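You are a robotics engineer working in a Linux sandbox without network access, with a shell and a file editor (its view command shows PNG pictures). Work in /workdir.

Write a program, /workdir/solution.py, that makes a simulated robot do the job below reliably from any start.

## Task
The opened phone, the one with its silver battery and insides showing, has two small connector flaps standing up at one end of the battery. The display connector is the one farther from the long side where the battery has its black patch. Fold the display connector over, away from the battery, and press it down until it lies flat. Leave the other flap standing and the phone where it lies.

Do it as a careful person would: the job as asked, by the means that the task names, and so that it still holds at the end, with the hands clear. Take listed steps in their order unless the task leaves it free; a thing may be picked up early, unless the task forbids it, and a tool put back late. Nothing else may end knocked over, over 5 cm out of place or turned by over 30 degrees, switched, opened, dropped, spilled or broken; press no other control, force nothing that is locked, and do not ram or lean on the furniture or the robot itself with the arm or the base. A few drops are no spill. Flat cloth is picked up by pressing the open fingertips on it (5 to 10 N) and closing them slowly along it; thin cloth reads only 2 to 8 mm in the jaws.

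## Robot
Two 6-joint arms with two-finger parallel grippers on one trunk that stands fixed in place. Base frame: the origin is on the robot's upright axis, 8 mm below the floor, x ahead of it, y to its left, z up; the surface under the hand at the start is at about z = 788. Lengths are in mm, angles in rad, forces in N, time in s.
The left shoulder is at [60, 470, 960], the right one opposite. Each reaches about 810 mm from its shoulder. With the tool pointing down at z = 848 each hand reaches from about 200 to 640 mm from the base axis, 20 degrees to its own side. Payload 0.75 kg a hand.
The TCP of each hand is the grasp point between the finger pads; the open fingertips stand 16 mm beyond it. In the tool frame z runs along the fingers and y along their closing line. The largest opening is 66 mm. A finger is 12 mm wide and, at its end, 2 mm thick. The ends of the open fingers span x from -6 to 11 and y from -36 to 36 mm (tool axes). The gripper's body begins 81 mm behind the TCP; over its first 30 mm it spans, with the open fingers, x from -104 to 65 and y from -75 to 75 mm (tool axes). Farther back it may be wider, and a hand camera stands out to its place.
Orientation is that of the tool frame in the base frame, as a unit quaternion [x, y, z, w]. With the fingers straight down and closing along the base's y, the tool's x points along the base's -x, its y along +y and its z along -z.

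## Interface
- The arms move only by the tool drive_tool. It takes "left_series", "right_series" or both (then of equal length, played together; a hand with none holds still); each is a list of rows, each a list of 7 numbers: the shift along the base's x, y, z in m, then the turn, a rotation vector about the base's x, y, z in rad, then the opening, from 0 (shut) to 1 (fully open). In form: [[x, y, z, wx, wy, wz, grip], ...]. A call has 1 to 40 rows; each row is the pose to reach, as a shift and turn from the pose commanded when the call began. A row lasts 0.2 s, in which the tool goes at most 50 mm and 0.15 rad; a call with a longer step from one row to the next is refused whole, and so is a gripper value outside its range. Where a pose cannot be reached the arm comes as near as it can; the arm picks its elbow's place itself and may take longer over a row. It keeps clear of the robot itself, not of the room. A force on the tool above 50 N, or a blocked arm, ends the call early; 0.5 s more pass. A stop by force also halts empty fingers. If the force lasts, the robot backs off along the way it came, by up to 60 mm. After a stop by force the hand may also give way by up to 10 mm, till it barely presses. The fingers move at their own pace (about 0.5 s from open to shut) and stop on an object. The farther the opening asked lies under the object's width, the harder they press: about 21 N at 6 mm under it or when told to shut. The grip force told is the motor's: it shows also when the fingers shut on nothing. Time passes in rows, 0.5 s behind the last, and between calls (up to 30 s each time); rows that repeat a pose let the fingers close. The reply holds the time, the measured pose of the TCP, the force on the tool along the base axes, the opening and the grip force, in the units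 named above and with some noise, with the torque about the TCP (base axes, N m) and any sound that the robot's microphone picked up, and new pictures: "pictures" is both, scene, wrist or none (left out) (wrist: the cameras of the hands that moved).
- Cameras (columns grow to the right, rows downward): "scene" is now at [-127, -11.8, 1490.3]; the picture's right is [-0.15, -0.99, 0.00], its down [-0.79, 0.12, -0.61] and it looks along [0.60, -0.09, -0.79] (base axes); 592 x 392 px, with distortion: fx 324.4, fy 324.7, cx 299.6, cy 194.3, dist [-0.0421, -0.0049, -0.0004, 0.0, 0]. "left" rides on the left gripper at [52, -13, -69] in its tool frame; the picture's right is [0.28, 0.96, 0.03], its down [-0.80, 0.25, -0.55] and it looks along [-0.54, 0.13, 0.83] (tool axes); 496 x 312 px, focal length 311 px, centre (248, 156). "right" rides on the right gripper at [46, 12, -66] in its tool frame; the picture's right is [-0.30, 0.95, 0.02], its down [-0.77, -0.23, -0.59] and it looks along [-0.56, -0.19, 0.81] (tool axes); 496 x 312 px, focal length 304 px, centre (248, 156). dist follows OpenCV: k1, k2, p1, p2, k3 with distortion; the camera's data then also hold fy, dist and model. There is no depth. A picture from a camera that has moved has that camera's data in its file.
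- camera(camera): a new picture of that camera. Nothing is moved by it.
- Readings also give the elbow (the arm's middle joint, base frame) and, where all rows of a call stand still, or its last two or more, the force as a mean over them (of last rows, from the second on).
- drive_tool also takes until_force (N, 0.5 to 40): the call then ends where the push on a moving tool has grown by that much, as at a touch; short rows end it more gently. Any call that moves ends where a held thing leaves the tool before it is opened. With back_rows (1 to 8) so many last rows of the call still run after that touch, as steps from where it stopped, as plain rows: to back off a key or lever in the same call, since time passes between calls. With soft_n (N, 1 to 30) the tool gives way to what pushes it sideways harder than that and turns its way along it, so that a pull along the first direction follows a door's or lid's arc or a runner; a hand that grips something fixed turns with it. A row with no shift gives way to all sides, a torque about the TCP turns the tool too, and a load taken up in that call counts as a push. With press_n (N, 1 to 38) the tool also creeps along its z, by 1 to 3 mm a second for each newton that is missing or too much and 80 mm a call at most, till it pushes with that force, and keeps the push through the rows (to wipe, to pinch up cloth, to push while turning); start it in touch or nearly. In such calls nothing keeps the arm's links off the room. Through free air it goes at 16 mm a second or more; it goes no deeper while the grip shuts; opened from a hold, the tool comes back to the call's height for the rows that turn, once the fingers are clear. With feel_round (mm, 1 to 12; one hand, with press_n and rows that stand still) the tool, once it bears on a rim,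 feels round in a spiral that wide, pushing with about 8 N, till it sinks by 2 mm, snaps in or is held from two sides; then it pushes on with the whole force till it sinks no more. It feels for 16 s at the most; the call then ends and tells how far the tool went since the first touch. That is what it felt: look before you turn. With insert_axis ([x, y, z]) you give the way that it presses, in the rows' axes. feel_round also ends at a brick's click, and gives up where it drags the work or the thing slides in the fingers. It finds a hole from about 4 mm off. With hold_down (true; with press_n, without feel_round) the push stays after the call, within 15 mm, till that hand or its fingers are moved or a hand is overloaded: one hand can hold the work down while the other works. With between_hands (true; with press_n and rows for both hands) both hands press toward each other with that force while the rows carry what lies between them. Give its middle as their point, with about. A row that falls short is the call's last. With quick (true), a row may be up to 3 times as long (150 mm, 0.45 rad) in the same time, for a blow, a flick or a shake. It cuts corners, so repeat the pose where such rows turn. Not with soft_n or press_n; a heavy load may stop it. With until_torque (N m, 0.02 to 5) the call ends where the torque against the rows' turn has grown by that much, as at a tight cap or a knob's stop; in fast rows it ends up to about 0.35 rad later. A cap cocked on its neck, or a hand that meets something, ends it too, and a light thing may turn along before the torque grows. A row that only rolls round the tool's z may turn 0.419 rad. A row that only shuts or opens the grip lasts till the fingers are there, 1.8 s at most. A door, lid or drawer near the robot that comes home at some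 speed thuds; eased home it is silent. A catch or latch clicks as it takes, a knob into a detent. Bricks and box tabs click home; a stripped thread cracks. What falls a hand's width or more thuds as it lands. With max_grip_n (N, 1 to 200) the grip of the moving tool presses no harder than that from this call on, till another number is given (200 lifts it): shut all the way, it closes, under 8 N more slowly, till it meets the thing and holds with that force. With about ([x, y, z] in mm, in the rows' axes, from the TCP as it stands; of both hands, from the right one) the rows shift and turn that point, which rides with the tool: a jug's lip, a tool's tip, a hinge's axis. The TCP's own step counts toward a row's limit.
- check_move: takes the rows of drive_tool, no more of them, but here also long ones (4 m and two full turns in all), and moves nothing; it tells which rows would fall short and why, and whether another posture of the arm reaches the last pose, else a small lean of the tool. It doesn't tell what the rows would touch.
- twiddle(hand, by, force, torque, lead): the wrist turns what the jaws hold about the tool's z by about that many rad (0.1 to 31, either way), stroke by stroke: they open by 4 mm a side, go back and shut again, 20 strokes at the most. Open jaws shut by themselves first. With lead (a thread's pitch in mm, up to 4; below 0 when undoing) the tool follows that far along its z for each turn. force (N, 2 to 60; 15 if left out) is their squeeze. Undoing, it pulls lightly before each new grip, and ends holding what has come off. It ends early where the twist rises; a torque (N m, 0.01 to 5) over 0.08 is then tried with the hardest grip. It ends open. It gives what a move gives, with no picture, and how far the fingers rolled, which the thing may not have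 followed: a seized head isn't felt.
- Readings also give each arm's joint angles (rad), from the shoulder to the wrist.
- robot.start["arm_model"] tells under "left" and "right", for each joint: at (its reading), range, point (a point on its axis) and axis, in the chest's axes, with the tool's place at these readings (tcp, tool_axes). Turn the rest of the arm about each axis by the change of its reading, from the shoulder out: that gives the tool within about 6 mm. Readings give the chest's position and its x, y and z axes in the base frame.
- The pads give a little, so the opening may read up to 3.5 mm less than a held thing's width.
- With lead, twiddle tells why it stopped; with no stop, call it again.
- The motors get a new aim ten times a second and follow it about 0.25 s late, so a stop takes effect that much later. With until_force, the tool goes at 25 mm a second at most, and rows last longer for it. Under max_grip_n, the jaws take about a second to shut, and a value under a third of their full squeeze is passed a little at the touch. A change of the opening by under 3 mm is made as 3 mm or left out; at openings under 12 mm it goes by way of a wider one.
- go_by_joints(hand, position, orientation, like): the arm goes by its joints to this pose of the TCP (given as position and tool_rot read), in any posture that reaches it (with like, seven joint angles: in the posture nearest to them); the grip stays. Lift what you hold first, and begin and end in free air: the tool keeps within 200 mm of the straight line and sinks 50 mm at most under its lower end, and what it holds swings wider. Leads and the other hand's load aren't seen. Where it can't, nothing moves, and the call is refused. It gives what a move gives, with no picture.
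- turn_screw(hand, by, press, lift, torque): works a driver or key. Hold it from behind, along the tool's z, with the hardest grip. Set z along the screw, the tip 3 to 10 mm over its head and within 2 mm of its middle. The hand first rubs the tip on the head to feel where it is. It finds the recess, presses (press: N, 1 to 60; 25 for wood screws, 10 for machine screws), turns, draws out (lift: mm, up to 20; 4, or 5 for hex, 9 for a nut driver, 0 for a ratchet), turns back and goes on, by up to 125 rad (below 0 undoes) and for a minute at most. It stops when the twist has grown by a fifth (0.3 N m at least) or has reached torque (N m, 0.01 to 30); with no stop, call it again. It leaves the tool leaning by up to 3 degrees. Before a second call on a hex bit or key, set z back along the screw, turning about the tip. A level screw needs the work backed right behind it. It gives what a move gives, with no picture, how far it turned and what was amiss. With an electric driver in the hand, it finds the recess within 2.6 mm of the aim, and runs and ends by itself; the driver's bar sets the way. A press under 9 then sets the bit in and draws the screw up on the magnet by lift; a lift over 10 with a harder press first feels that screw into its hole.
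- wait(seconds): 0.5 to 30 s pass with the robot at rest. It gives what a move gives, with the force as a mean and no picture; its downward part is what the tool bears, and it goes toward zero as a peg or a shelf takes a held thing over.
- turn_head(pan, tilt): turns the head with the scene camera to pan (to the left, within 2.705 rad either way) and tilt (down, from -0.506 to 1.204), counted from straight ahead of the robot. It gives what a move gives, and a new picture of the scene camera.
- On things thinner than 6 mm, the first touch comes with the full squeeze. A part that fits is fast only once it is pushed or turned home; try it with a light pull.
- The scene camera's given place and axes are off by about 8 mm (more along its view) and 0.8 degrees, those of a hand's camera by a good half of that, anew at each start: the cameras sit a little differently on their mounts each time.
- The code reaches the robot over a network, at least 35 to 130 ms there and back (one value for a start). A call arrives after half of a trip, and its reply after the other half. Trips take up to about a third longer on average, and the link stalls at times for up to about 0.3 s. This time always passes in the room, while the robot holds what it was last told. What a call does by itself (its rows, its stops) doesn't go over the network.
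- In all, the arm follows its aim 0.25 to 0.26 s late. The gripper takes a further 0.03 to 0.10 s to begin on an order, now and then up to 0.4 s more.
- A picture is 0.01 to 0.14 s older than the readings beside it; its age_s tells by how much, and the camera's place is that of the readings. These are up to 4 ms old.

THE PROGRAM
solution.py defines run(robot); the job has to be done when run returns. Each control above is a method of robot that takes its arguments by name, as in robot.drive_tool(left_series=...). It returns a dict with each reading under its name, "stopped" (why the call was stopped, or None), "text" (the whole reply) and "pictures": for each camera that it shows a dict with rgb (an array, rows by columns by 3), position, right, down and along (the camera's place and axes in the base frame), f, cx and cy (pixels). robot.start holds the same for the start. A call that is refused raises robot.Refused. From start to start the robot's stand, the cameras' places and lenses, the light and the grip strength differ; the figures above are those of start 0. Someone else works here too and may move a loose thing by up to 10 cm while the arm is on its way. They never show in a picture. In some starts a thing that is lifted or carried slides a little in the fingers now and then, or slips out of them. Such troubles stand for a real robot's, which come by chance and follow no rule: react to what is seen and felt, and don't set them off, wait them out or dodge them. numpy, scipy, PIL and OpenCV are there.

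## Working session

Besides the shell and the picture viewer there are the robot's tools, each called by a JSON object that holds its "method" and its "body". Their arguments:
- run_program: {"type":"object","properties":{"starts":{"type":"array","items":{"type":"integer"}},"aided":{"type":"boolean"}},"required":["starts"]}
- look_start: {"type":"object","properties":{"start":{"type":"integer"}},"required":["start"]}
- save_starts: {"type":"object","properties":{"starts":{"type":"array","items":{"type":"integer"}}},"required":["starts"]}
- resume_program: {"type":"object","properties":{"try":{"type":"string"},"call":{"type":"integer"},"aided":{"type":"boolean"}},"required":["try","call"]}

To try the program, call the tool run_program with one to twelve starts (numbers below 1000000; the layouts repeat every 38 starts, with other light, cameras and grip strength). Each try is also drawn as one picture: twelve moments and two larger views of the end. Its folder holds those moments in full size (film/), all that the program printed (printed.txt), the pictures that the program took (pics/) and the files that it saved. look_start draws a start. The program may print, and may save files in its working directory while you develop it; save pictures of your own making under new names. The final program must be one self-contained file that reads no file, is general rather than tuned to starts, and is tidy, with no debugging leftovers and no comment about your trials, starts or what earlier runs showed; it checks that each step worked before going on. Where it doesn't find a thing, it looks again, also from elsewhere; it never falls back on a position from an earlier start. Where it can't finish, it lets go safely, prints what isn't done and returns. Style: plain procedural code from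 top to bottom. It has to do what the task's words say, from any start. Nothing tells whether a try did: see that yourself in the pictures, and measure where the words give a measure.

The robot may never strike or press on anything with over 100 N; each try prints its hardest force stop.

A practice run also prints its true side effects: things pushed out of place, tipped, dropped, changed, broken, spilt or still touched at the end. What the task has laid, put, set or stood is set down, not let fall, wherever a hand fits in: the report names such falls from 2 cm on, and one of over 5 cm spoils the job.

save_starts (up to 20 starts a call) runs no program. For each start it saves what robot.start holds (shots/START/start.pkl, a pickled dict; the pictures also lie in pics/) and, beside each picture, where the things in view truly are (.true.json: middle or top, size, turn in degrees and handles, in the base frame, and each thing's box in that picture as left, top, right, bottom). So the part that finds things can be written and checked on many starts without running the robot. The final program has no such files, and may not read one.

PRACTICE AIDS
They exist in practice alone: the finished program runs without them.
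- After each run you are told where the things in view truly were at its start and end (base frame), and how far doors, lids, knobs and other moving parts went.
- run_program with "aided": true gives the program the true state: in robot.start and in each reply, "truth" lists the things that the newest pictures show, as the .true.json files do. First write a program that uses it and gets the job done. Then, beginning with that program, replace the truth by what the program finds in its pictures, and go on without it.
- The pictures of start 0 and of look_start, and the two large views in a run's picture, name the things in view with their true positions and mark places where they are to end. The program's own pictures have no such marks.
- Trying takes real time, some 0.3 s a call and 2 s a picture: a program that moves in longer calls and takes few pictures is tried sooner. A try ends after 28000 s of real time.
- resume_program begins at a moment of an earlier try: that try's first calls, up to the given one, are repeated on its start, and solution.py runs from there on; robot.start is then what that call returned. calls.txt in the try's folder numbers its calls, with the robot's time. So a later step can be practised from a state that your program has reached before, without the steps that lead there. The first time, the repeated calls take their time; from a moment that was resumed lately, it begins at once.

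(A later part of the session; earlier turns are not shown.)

{"method": "run_program", "body": {"starts": [15200,15203,15210,15225,15226,15227]}}

```text
start 15200: the program ran to its end; ended at 42 s after 18 calls; force stops 0; side effects: none; picture: runs/037_start15200/film.png
truly, at the start (base frame, mm): display connector middle [467.0, 12.0, 802.0], turned to 96.0 degrees (shut 0.0, open 100.0); blue sticker middle [421.0, 200.0, 877.0], turned -3.0 degrees; taped camera module middle [469.0, 194.0, 907.0], turned -3.0 degrees; lens sticker strip middle [517.0, 195.0, 871.0], turned -3.0 degrees; pry card middle [459.0, 97.0, 791.0], turned -13.0 degrees; green display box middle [575.0, 256.0, 898.0], turned -93.0 degrees; phone volume key middle [439.0, 39.0, 795.0], slid to -0.0 (shut 0.0, open 1.0); carded battery middle [571.0, 324.0, 952.0], turned -50.0 degrees; green display box middle [575.0, 257.0, 858.0], turned -93.0 degrees; main board middle [478.0, 40.0, 795.0], turned -94.0 degrees; phone battery middle [471.0, -29.0, 796.0], turned -95.0 degrees; phone power key middle [437.0, 13.0, 795.0], slid to -0.0 (shut 0.0, open 1.0); steel tweezers middle [499.0, -176.0, 795.0], turned 13.0 degrees; grey precision screwdriver middle [460.0, -221.0, 799.0], turned -174.0 degrees; opened phone middle [473.0, -9.0, 794.0], turned -95.0 degrees; soldering iron middle [381.0, -346.0, 862.0], turned -176.0 degrees
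truly, at the end (base frame, mm): display connector middle [467.0, 18.0, 796.0], turned to -0.0 degrees (shut 0.0, open 100.0); blue sticker middle [421.0, 200.0, 877.0], turned -3.0 degrees; taped camera module middle [469.0, 194.0, 907.0], turned -3.0 degrees; battery connector middle [497.0, 9.0, 802.0], turned to 96.0 degrees (shut 0.0, open 100.0); phone power key middle [437.0, 13.0, 795.0], slid to -0.0 (shut 0.0, open 1.0); phone battery middle [471.0, -29.0, 796.0], turned -95.0 degrees; opened phone middle [473.0, -9.0, 794.0], turned -95.0 degrees; phone volume key middle [439.0, 39.0, 795.0], slid to -0.0 (shut 0.0, open 1.0); main board middle [478.0, 40.0, 795.0], turned -94.0 degrees; pry card middle [459.0, 97.0, 791.0], turned -13.0 degrees; lens sticker strip middle [517.0, 195.0, 871.0], turned -3.0 degrees; board cover middle [569.0, -2.0, 793.0], turned -94.0 degrees; phone back cover middle [570.0, -49.0, 792.0], turned -95.0 degrees; silicone repair mat middle [549.0, -81.0, 790.0], turned -93.0 degrees; wooden-handled pry stick middle [603.0, 102.0, 795.0], turned -6.0 degrees; green display box middle [575.0, 256.0, 898.0], turned -93.0 degrees
truly, parts that move: display connector turns from 0 (shut) to 100 (open) degrees: 96 at the start, -0 to 96 on the way, -0 at the end; phone volume key slides from 0 (shut) to 1 (open) mm: -0 at the start, -0 to -0 on the way, -0 at the end; phone power key slides from 0 (shut) to 1 (open) mm: -0 at the start, -0 to -0 on the way, -0 at the end; battery connector turns from 0 (shut) to 100 (open) degrees: 96 at the start, 96 to 96 on the way, 96 at the end; steel tweezers leg turns from 0 (shut) to 5 (open) degrees: -0 at the start, -0 to -0 on the way, -0 at the end
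The display connector is seen at 1 degrees, with a click heard.
Done: the display connector is folded over and pressed flat.

start 15203: the program ran to its end; ended at 44 s after 19 calls; force stops 0; side effects: none; picture: runs/037_start15203/film.png
truly, at the start (base frame, mm): display connector middle [455.0, 65.0, 795.0], turned to 47.1 degrees (shut 0.0, open 100.0); taped camera module middle [442.0, 243.0, 902.0], turned 1.0 degrees; blue sticker middle [394.0, 245.0, 871.0], turned 1.0 degrees; lens sticker strip middle [490.0, 247.0, 866.0], turned 1.0 degrees; green display box middle [542.0, 314.0, 893.0], turned -88.0 degrees; carded battery middle [517.0, 377.0, 947.0], turned -121.0 degrees; green display box middle [542.0, 314.0, 854.0], turned -88.0 degrees; pry card middle [440.0, 145.0, 786.0], turned -9.0 degrees; soldering iron middle [399.0, -303.0, 856.0], turned -172.0 degrees; green display box middle [542.0, 315.0, 814.0], turned -89.0 degrees; screen protector pack middle [556.0, 206.0, 796.0], turned -87.0 degrees; phone volume key middle [425.0, 86.0, 789.0], slid to -0.0 (shut 0.0, open 1.0); main board middle [464.0, 90.0, 789.0], turned -89.0 degrees; grey precision screwdriver middle [467.0, -171.0, 793.0], turned -169.0 degrees; display box middle [532.0, 321.0, 788.0], turned -89.0 degrees; steel tweezers middle [502.0, -123.0, 789.0], turned 18.0 degrees
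truly, at the end (base frame, mm): display connector middle [455.0, 67.0, 790.0], turned to -0.0 degrees (shut 0.0, open 100.0); taped camera module middle [442.0, 243.0, 902.0], turned 1.0 degrees; blue sticker middle [394.0, 245.0, 871.0], turned 1.0 degrees; battery connector middle [485.0, 61.0, 796.0], turned to 96.0 degrees (shut 0.0, open 100.0); phone power key middle [425.0, 60.0, 789.0], slid to -0.0 (shut 0.0, open 1.0); lens sticker strip middle [490.0, 247.0, 866.0], turned 1.0 degrees; phone battery middle [463.0, 21.0, 790.0], turned -91.0 degrees; opened phone middle [463.0, 41.0, 788.0], turned -91.0 degrees; phone volume key middle [425.0, 87.0, 789.0], slid to -0.0 (shut 0.0, open 1.0); main board middle [464.0, 90.0, 789.0], turned -89.0 degrees; pry card middle [440.0, 145.0, 786.0], turned -9.0 degrees; green display box middle [542.0, 314.0, 893.0], turned -88.0 degrees; board cover middle [558.0, 55.0, 788.0], turned -90.0 degrees; carded battery middle [517.0, 377.0, 947.0], turned -121.0 degrees; phone back cover middle [563.0, 9.0, 787.0], turned -90.0 degrees; silicone repair mat middle [545.0, -25.0, 785.0], turned -89.0 degrees
truly, parts that move: display connector turns from 0 (shut) to 100 (open) degrees: 47.1 at the start, -0 to 47.1 on the way, -0 at the end; phone volume key slides from 0 (shut) to 1 (open) mm: -0 at the start, -0 to -0 on the way, -0 at the end; phone power key slides from 0 (shut) to 1 (open) mm: -0 at the start, -0 to -0 on the way, -0 at the end; battery connector turns from 0 (shut) to 100 (open) degrees: 96 at the start, 96 to 96 on the way, 96 at the end
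The display connector is seen at 2 degrees, with a click heard.
Done: the display connector is folded over and pressed flat.

start 15210: the program ran to its end; ended at 45 s after 19 calls; force stops 0; side effects: none; picture: runs/037_start15210/film.png
truly, at the start (base frame, mm): display connector middle [426.0, 75.0, 793.0], turned to 62.1 degrees (shut 0.0, open 100.0); taped camera module middle [397.0, 252.0, 899.0], turned 6.0 degrees; blue sticker middle [349.0, 250.0, 869.0], turned 6.0 degrees; lens sticker strip middle [444.0, 260.0, 863.0], turned 6.0 degrees; green display box middle [491.0, 331.0, 890.0], turned -83.0 degrees; green display box middle [491.0, 332.0, 851.0], turned -83.0 degrees; carded battery middle [484.0, 400.0, 944.0], turned -106.0 degrees; pry card middle [404.0, 154.0, 783.0], turned -4.0 degrees; green display box middle [491.0, 332.0, 811.0], turned -84.0 degrees; phone volume key middle [394.0, 94.0, 786.0], slid to -0.0 (shut 0.0, open 1.0); main board middle [432.0, 101.0, 786.0], turned -84.0 degrees; screen protector pack middle [514.0, 225.0, 793.0], turned -82.0 degrees; phone battery middle [437.0, 32.0, 787.0], turned -86.0 degrees; steel tweezers middle [489.0, -108.0, 786.0], turned 23.0 degrees; display box middle [480.0, 337.0, 785.0], turned -84.0 degrees; phone power key middle [396.0, 68.0, 786.0], slid to -0.0 (shut 0.0, open 1.0)
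truly, at the end (base frame, mm): display connector middle [425.0, 78.0, 787.0], turned to -0.0 degrees (shut 0.0, open 100.0); taped camera module middle [397.0, 252.0, 899.0], turned 6.0 degrees; blue sticker middle [349.0, 250.0, 869.0], turned 6.0 degrees; battery connector middle [456.0, 74.0, 793.0], turned to 96.0 degrees (shut 0.0, open 100.0); phone power key middle [396.0, 68.0, 786.0], slid to -0.0 (shut 0.0, open 1.0); phone battery middle [437.0, 32.0, 787.0], turned -86.0 degrees; opened phone middle [435.0, 52.0, 785.0], turned -86.0 degrees; phone volume key middle [394.0, 94.0, 786.0], slid to -0.0 (shut 0.0, open 1.0); main board middle [432.0, 101.0, 786.0], turned -84.0 degrees; lens sticker strip middle [444.0, 260.0, 863.0], turned 6.0 degrees; pry card middle [404.0, 154.0, 783.0], turned -4.0 degrees; board cover middle [529.0, 75.0, 785.0], turned -85.0 degrees; phone back cover middle [538.0, 30.0, 784.0], turned -85.0 degrees; silicone repair mat middle [523.0, -6.0, 782.0], turned -84.0 degrees; green display box middle [491.0, 331.0, 890.0], turned -83.0 degrees; green display box middle [491.0, 332.0, 851.0], turned -83.0 degrees
truly, parts that move: display connector turns from 0 (shut) to 100 (open) degrees: 62.1 at the start, -0 to 62.1 on the way, -0 at the end; phone volume key slides from 0 (shut) to 1 (open) mm: -0 at the start, -0 to -0 on the way, -0 at the end; phone power key slides from 0 (shut) to 1 (open) mm: -0 at the start, -0 to -0 on the way, -0 at the end; battery connector turns from 0 (shut) to 100 (open) degrees: 96 at the start, 96 to 96 on the way, 96 at the end
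The display connector is seen at 2 degrees, with a click heard.
Done: the display connector is folded over and pressed flat.

start 15225: the program ran to its end; ended at 47 s after 20 calls; force stops 0; side effects: none; picture: runs/037_start15225/film.png
truly, at the start (base frame, mm): taped camera module middle [406.0, 162.0, 894.0], turned -1.0 degrees; blue sticker middle [358.0, 167.0, 863.0], turned -1.0 degrees; lens sticker strip middle [455.0, 165.0, 857.0], turned -1.0 degrees; green display box middle [510.0, 229.0, 888.0], turned -91.0 degrees; carded battery middle [507.0, 290.0, 939.0], turned -78.0 degrees; green display box middle [510.0, 229.0, 848.0], turned -91.0 degrees; green display box middle [510.0, 230.0, 807.0], turned -91.0 degrees; pry card middle [400.0, 65.0, 777.0], turned -11.0 degrees; display box middle [500.0, 236.0, 780.0], turned -91.0 degrees; screen protector pack middle [519.0, 120.0, 787.0], turned -90.0 degrees; phone battery middle [417.0, -61.0, 782.0], turned -93.0 degrees; phone power key middle [381.0, -20.0, 781.0], slid to -0.0 (shut 0.0, open 1.0); phone volume key middle [383.0, 7.0, 781.0], slid to -0.0 (shut 0.0, open 1.0); opened phone middle [418.0, -40.0, 780.0], turned -93.0 degrees; main board middle [421.0, 9.0, 781.0], turned -91.0 degrees; steel tweezers middle [450.0, -206.0, 781.0], turned 15.0 degrees
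truly, at the end (base frame, mm): display connector middle [412.0, -14.0, 782.0], turned to -0.0 degrees (shut 0.0, open 100.0); taped camera module middle [406.0, 162.0, 894.0], turned -1.0 degrees; blue sticker middle [358.0, 167.0, 863.0], turned -1.0 degrees; lens sticker strip middle [455.0, 165.0, 857.0], turned -1.0 degrees; battery connector middle [441.0, -22.0, 788.0], turned to 96.0 degrees (shut 0.0, open 100.0); phone power key middle [381.0, -20.0, 781.0], slid to -0.0 (shut 0.0, open 1.0); phone battery middle [417.0, -61.0, 782.0], turned -93.0 degrees; phone volume key middle [383.0, 7.0, 781.0], slid to -0.0 (shut 0.0, open 1.0); opened phone middle [418.0, -40.0, 780.0], turned -93.0 degrees; main board middle [421.0, 9.0, 781.0], turned -91.0 degrees; green display box middle [510.0, 229.0, 888.0], turned -91.0 degrees; pry card middle [400.0, 65.0, 777.0], turned -11.0 degrees; carded battery middle [507.0, 290.0, 939.0], turned -78.0 degrees; green display box middle [510.0, 229.0, 848.0], turned -91.0 degrees; board cover middle [514.0, -30.0, 780.0], turned -92.0 degrees; phone back cover middle [517.0, -76.0, 779.0], turned -93.0 degrees
truly, parts that move: phone power key slides from 0 (shut) to 1 (open) mm: -0 at the start, -0 to -0 on the way, -0 at the end; phone volume key slides from 0 (shut) to 1 (open) mm: -0 at the start, -0 to -0 on the way, -0 at the end; display connector turns from 0 (shut) to 100 (open) degrees: 98.4 at the start, -0 to 98.4 on the way, -0 at the end; battery connector turns from 0 (shut) to 100 (open) degrees: 96 at the start, 96 to 96 on the way, 96 at the end; steel tweezers leg turns from 0 (shut) to 5 (open) degrees: -0 at the start, -0 to -0 on the way, -0 at the end
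The display connector is seen at 0 degrees, with a click heard.
Done: the display connector is folded over and pressed flat.

start 15226: the program ran to its end; ended at 44 s after 19 calls; force stops 0; side effects: none; picture: runs/037_start15226/film.png
truly, at the start (base frame, mm): display connector middle [473.0, -18.0, 793.0], turned to 89.6 degrees (shut 0.0, open 100.0); steel tweezers middle [519.0, -203.0, 786.0], turned 17.0 degrees; phone battery middle [480.0, -59.0, 787.0], turned -91.0 degrees; grey precision screwdriver middle [482.0, -250.0, 790.0], turned -170.0 degrees; steel tweezers leg middle [520.0, -209.0, 786.0], turned to -0.0 degrees (shut 0.0, open 5.0); phone power key middle [444.0, -19.0, 786.0], slid to -0.0 (shut 0.0, open 1.0); opened phone middle [481.0, -38.0, 784.0], turned -91.0 degrees; grey screwdriver swivel cap middle [535.0, -241.0, 791.0], turned to 0.0 degrees (shut 0.0, open 360.0); pink precision screwdriver middle [508.0, -269.0, 789.0], turned -180.0 degrees; phone volume key middle [444.0, 8.0, 786.0], slid to -0.0 (shut 0.0, open 1.0); blue sticker middle [414.0, 167.0, 868.0], turned 1.0 degrees; soldering iron middle [413.0, -381.0, 852.0], turned -172.0 degrees; metal spudger middle [531.0, -260.0, 783.0], turned -171.0 degrees; cleaning toothbrush middle [500.0, -294.0, 790.0], turned -1.0 degrees; rubber band middle [555.0, -230.0, 783.0]; taped camera module middle [463.0, 164.0, 898.0], turned 1.0 degrees
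truly, at the end (base frame, mm): display connector middle [474.0, -12.0, 787.0], turned to -0.0 degrees (shut 0.0, open 100.0); battery connector middle [504.0, -19.0, 793.0], turned to 96.0 degrees (shut 0.0, open 100.0); phone power key middle [444.0, -19.0, 786.0], slid to -0.0 (shut 0.0, open 1.0); phone battery middle [481.0, -59.0, 787.0], turned -91.0 degrees; opened phone middle [481.0, -38.0, 784.0], turned -91.0 degrees; main board middle [482.0, 11.0, 786.0], turned -90.0 degrees; pry card middle [460.0, 66.0, 782.0], turned -9.0 degrees; board cover middle [577.0, -25.0, 784.0], turned -90.0 degrees; taped camera module middle [463.0, 164.0, 898.0], turned 1.0 degrees; phone back cover middle [581.0, -71.0, 783.0], turned -91.0 degrees; sim tray middle [579.0, -83.0, 784.0], turned -74.0 degrees; silicone repair mat middle [562.0, -105.0, 781.0], turned -89.0 degrees; blue sticker middle [414.0, 167.0, 868.0], turned 1.0 degrees; lens sticker strip middle [511.0, 168.0, 862.0], turned 1.0 degrees; wooden-handled pry stick middle [603.0, 81.0, 786.0], turned -2.0 degrees; phone middle frame middle [621.0, -104.0, 795.0], turned -91.0 degrees
truly, parts that move: display connector turns from 0 (shut) to 100 (open) degrees: 89.6 at the start, -0 to 89.6 on the way, -0 at the end; steel tweezers leg turns from 0 (shut) to 5 (open) degrees: -0 at the start, -0 to -0 on the way, -0 at the end; phone power key slides from 0 (shut) to 1 (open) mm: -0 at the start, -0 to -0 on the way, -0 at the end; grey screwdriver swivel cap turns from 0 (shut) to 360 (open) degrees: 0 at the start, 0 to 0 on the way, 0 at the end; phone volume key slides from 0 (shut) to 1 (open) mm: -0 at the start, -0 to -0 on the way, -0 at the end; battery connector turns from 0 (shut) to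 100 (open) degrees: 96 at the start, 96 to 96 on the way, 96 at the end
The display connector is seen at 0 degrees, with a click heard.
Done: the display connector is folded over and pressed flat.

start 15227: the program ran to its end; ended at 47 s after 19 calls; force stops 0; side effects: none; picture: runs/037_start15227/film.png
truly, at the start (base frame, mm): blue sticker middle [379.0, 216.0, 879.0], turned 6.0 degrees; taped camera module middle [427.0, 218.0, 910.0], turned 6.0 degrees; lens sticker strip middle [475.0, 227.0, 874.0], turned 6.0 degrees; pry card middle [435.0, 121.0, 793.0], turned -4.0 degrees; phone power key middle [427.0, 34.0, 797.0], slid to -0.0 (shut 0.0, open 1.0); main board middle [463.0, 68.0, 797.0], turned -84.0 degrees; phone battery middle [468.0, -1.0, 798.0], turned -86.0 degrees; carded battery middle [494.0, 352.0, 955.0], turned -138.0 degrees; green display box middle [521.0, 298.0, 900.0], turned -83.0 degrees; opened phone middle [466.0, 19.0, 796.0], turned -86.0 degrees; steel tweezers middle [520.0, -141.0, 797.0], turned 23.0 degrees; grey precision screwdriver middle [489.0, -192.0, 801.0], turned -164.0 degrees; steel tweezers leg middle [522.0, -147.0, 797.0], turned to -0.0 degrees (shut 0.0, open 5.0); green display box middle [521.0, 298.0, 861.0], turned -83.0 degrees; soldering iron middle [433.0, -329.0, 864.0], turned -166.0 degrees; grey screwdriver swivel cap middle [541.0, -178.0, 802.0], turned to 0.0 degrees (shut 0.0, open 360.0)
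truly, at the end (base frame, mm): display connector middle [456.0, 44.0, 798.0], turned to -0.0 degrees (shut 0.0, open 100.0); battery connector middle [486.0, 40.0, 804.0], turned to 96.0 degrees (shut 0.0, open 100.0); phone power key middle [427.0, 34.0, 797.0], slid to -0.0 (shut 0.0, open 1.0); phone battery middle [468.0, -1.0, 798.0], turned -86.0 degrees; opened phone middle [466.0, 19.0, 796.0], turned -86.0 degrees; main board middle [462.0, 68.0, 797.0], turned -84.0 degrees; blue sticker middle [379.0, 216.0, 879.0], turned 6.0 degrees; taped camera module middle [427.0, 218.0, 910.0], turned 6.0 degrees; pry card middle [435.0, 121.0, 793.0], turned -4.0 degrees; board cover middle [560.0, 42.0, 796.0], turned -85.0 degrees; phone back cover middle [569.0, -4.0, 795.0], turned -85.0 degrees; sim tray middle [569.0, -15.0, 796.0], turned -69.0 degrees; silicone repair mat middle [554.0, -39.0, 793.0], turned -84.0 degrees; lens sticker strip middle [475.0, 227.0, 874.0], turned 6.0 degrees; wooden-handled pry stick middle [576.0, 150.0, 798.0], turned 4.0 degrees; phone middle frame middle [612.0, -32.0, 807.0], turned -85.0 degrees
truly, parts that move: phone power key slides from 0 (shut) to 1 (open) mm: -0 at the start, -0 to -0 on the way, -0 at the end; steel tweezers leg turns from 0 (shut) to 5 (open) degrees: -0 at the start, -0 to -0 on the way, -0 at the end; grey screwdriver swivel cap turns from 0 (shut) to 360 (open) degrees: 0 at the start, 0 to 0 on the way, 0 at the end; display connector turns from 0 (shut) to 100 (open) degrees: 46.2 at the start, -0 to 46.2 on the way, -0 at the end; battery connector turns from 0 (shut) to 100 (open) degrees: 96 at the start, 96 to 96 on the way, 96 at the end
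The display connector is seen at 1 degrees, with a click heard.
Done: the display connector is folded over and pressed flat.
```

View /workdir/runs/036_start11436/film.png

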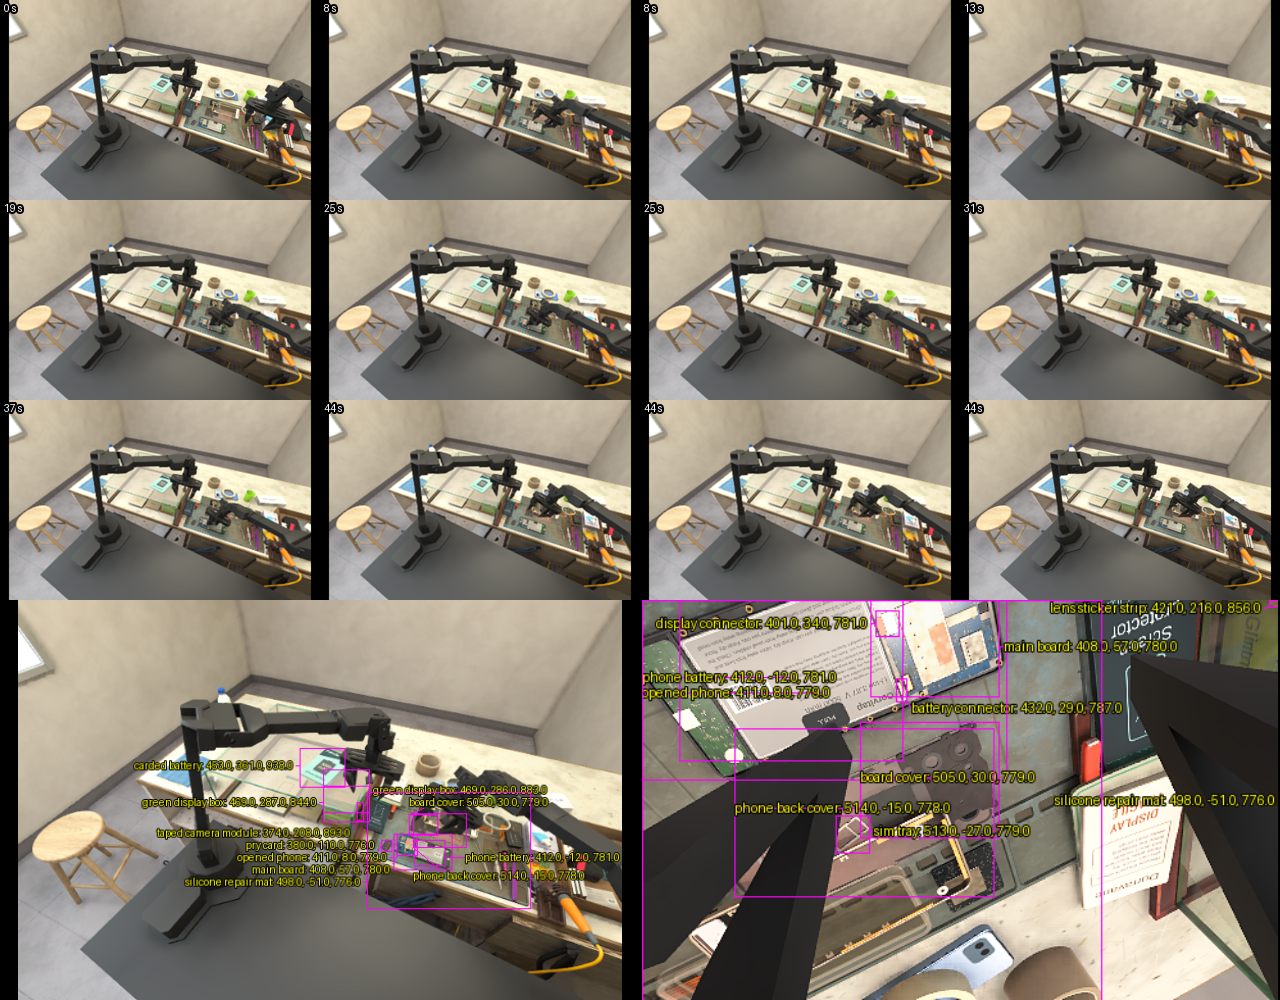

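```bash
cd /workdir && cmp solution.py final_v2.py && echo final; grep -nE "open\(|pickle|truth|import " solution.py; wc -l solution.py
```

```text
final
11:import cv2
12:import numpy as np
13:from scipy.ndimage import map_coordinates
14:from scipy.optimize import least_squares
15:from scipy.spatial.transform import Rotation
579 solution.py
```

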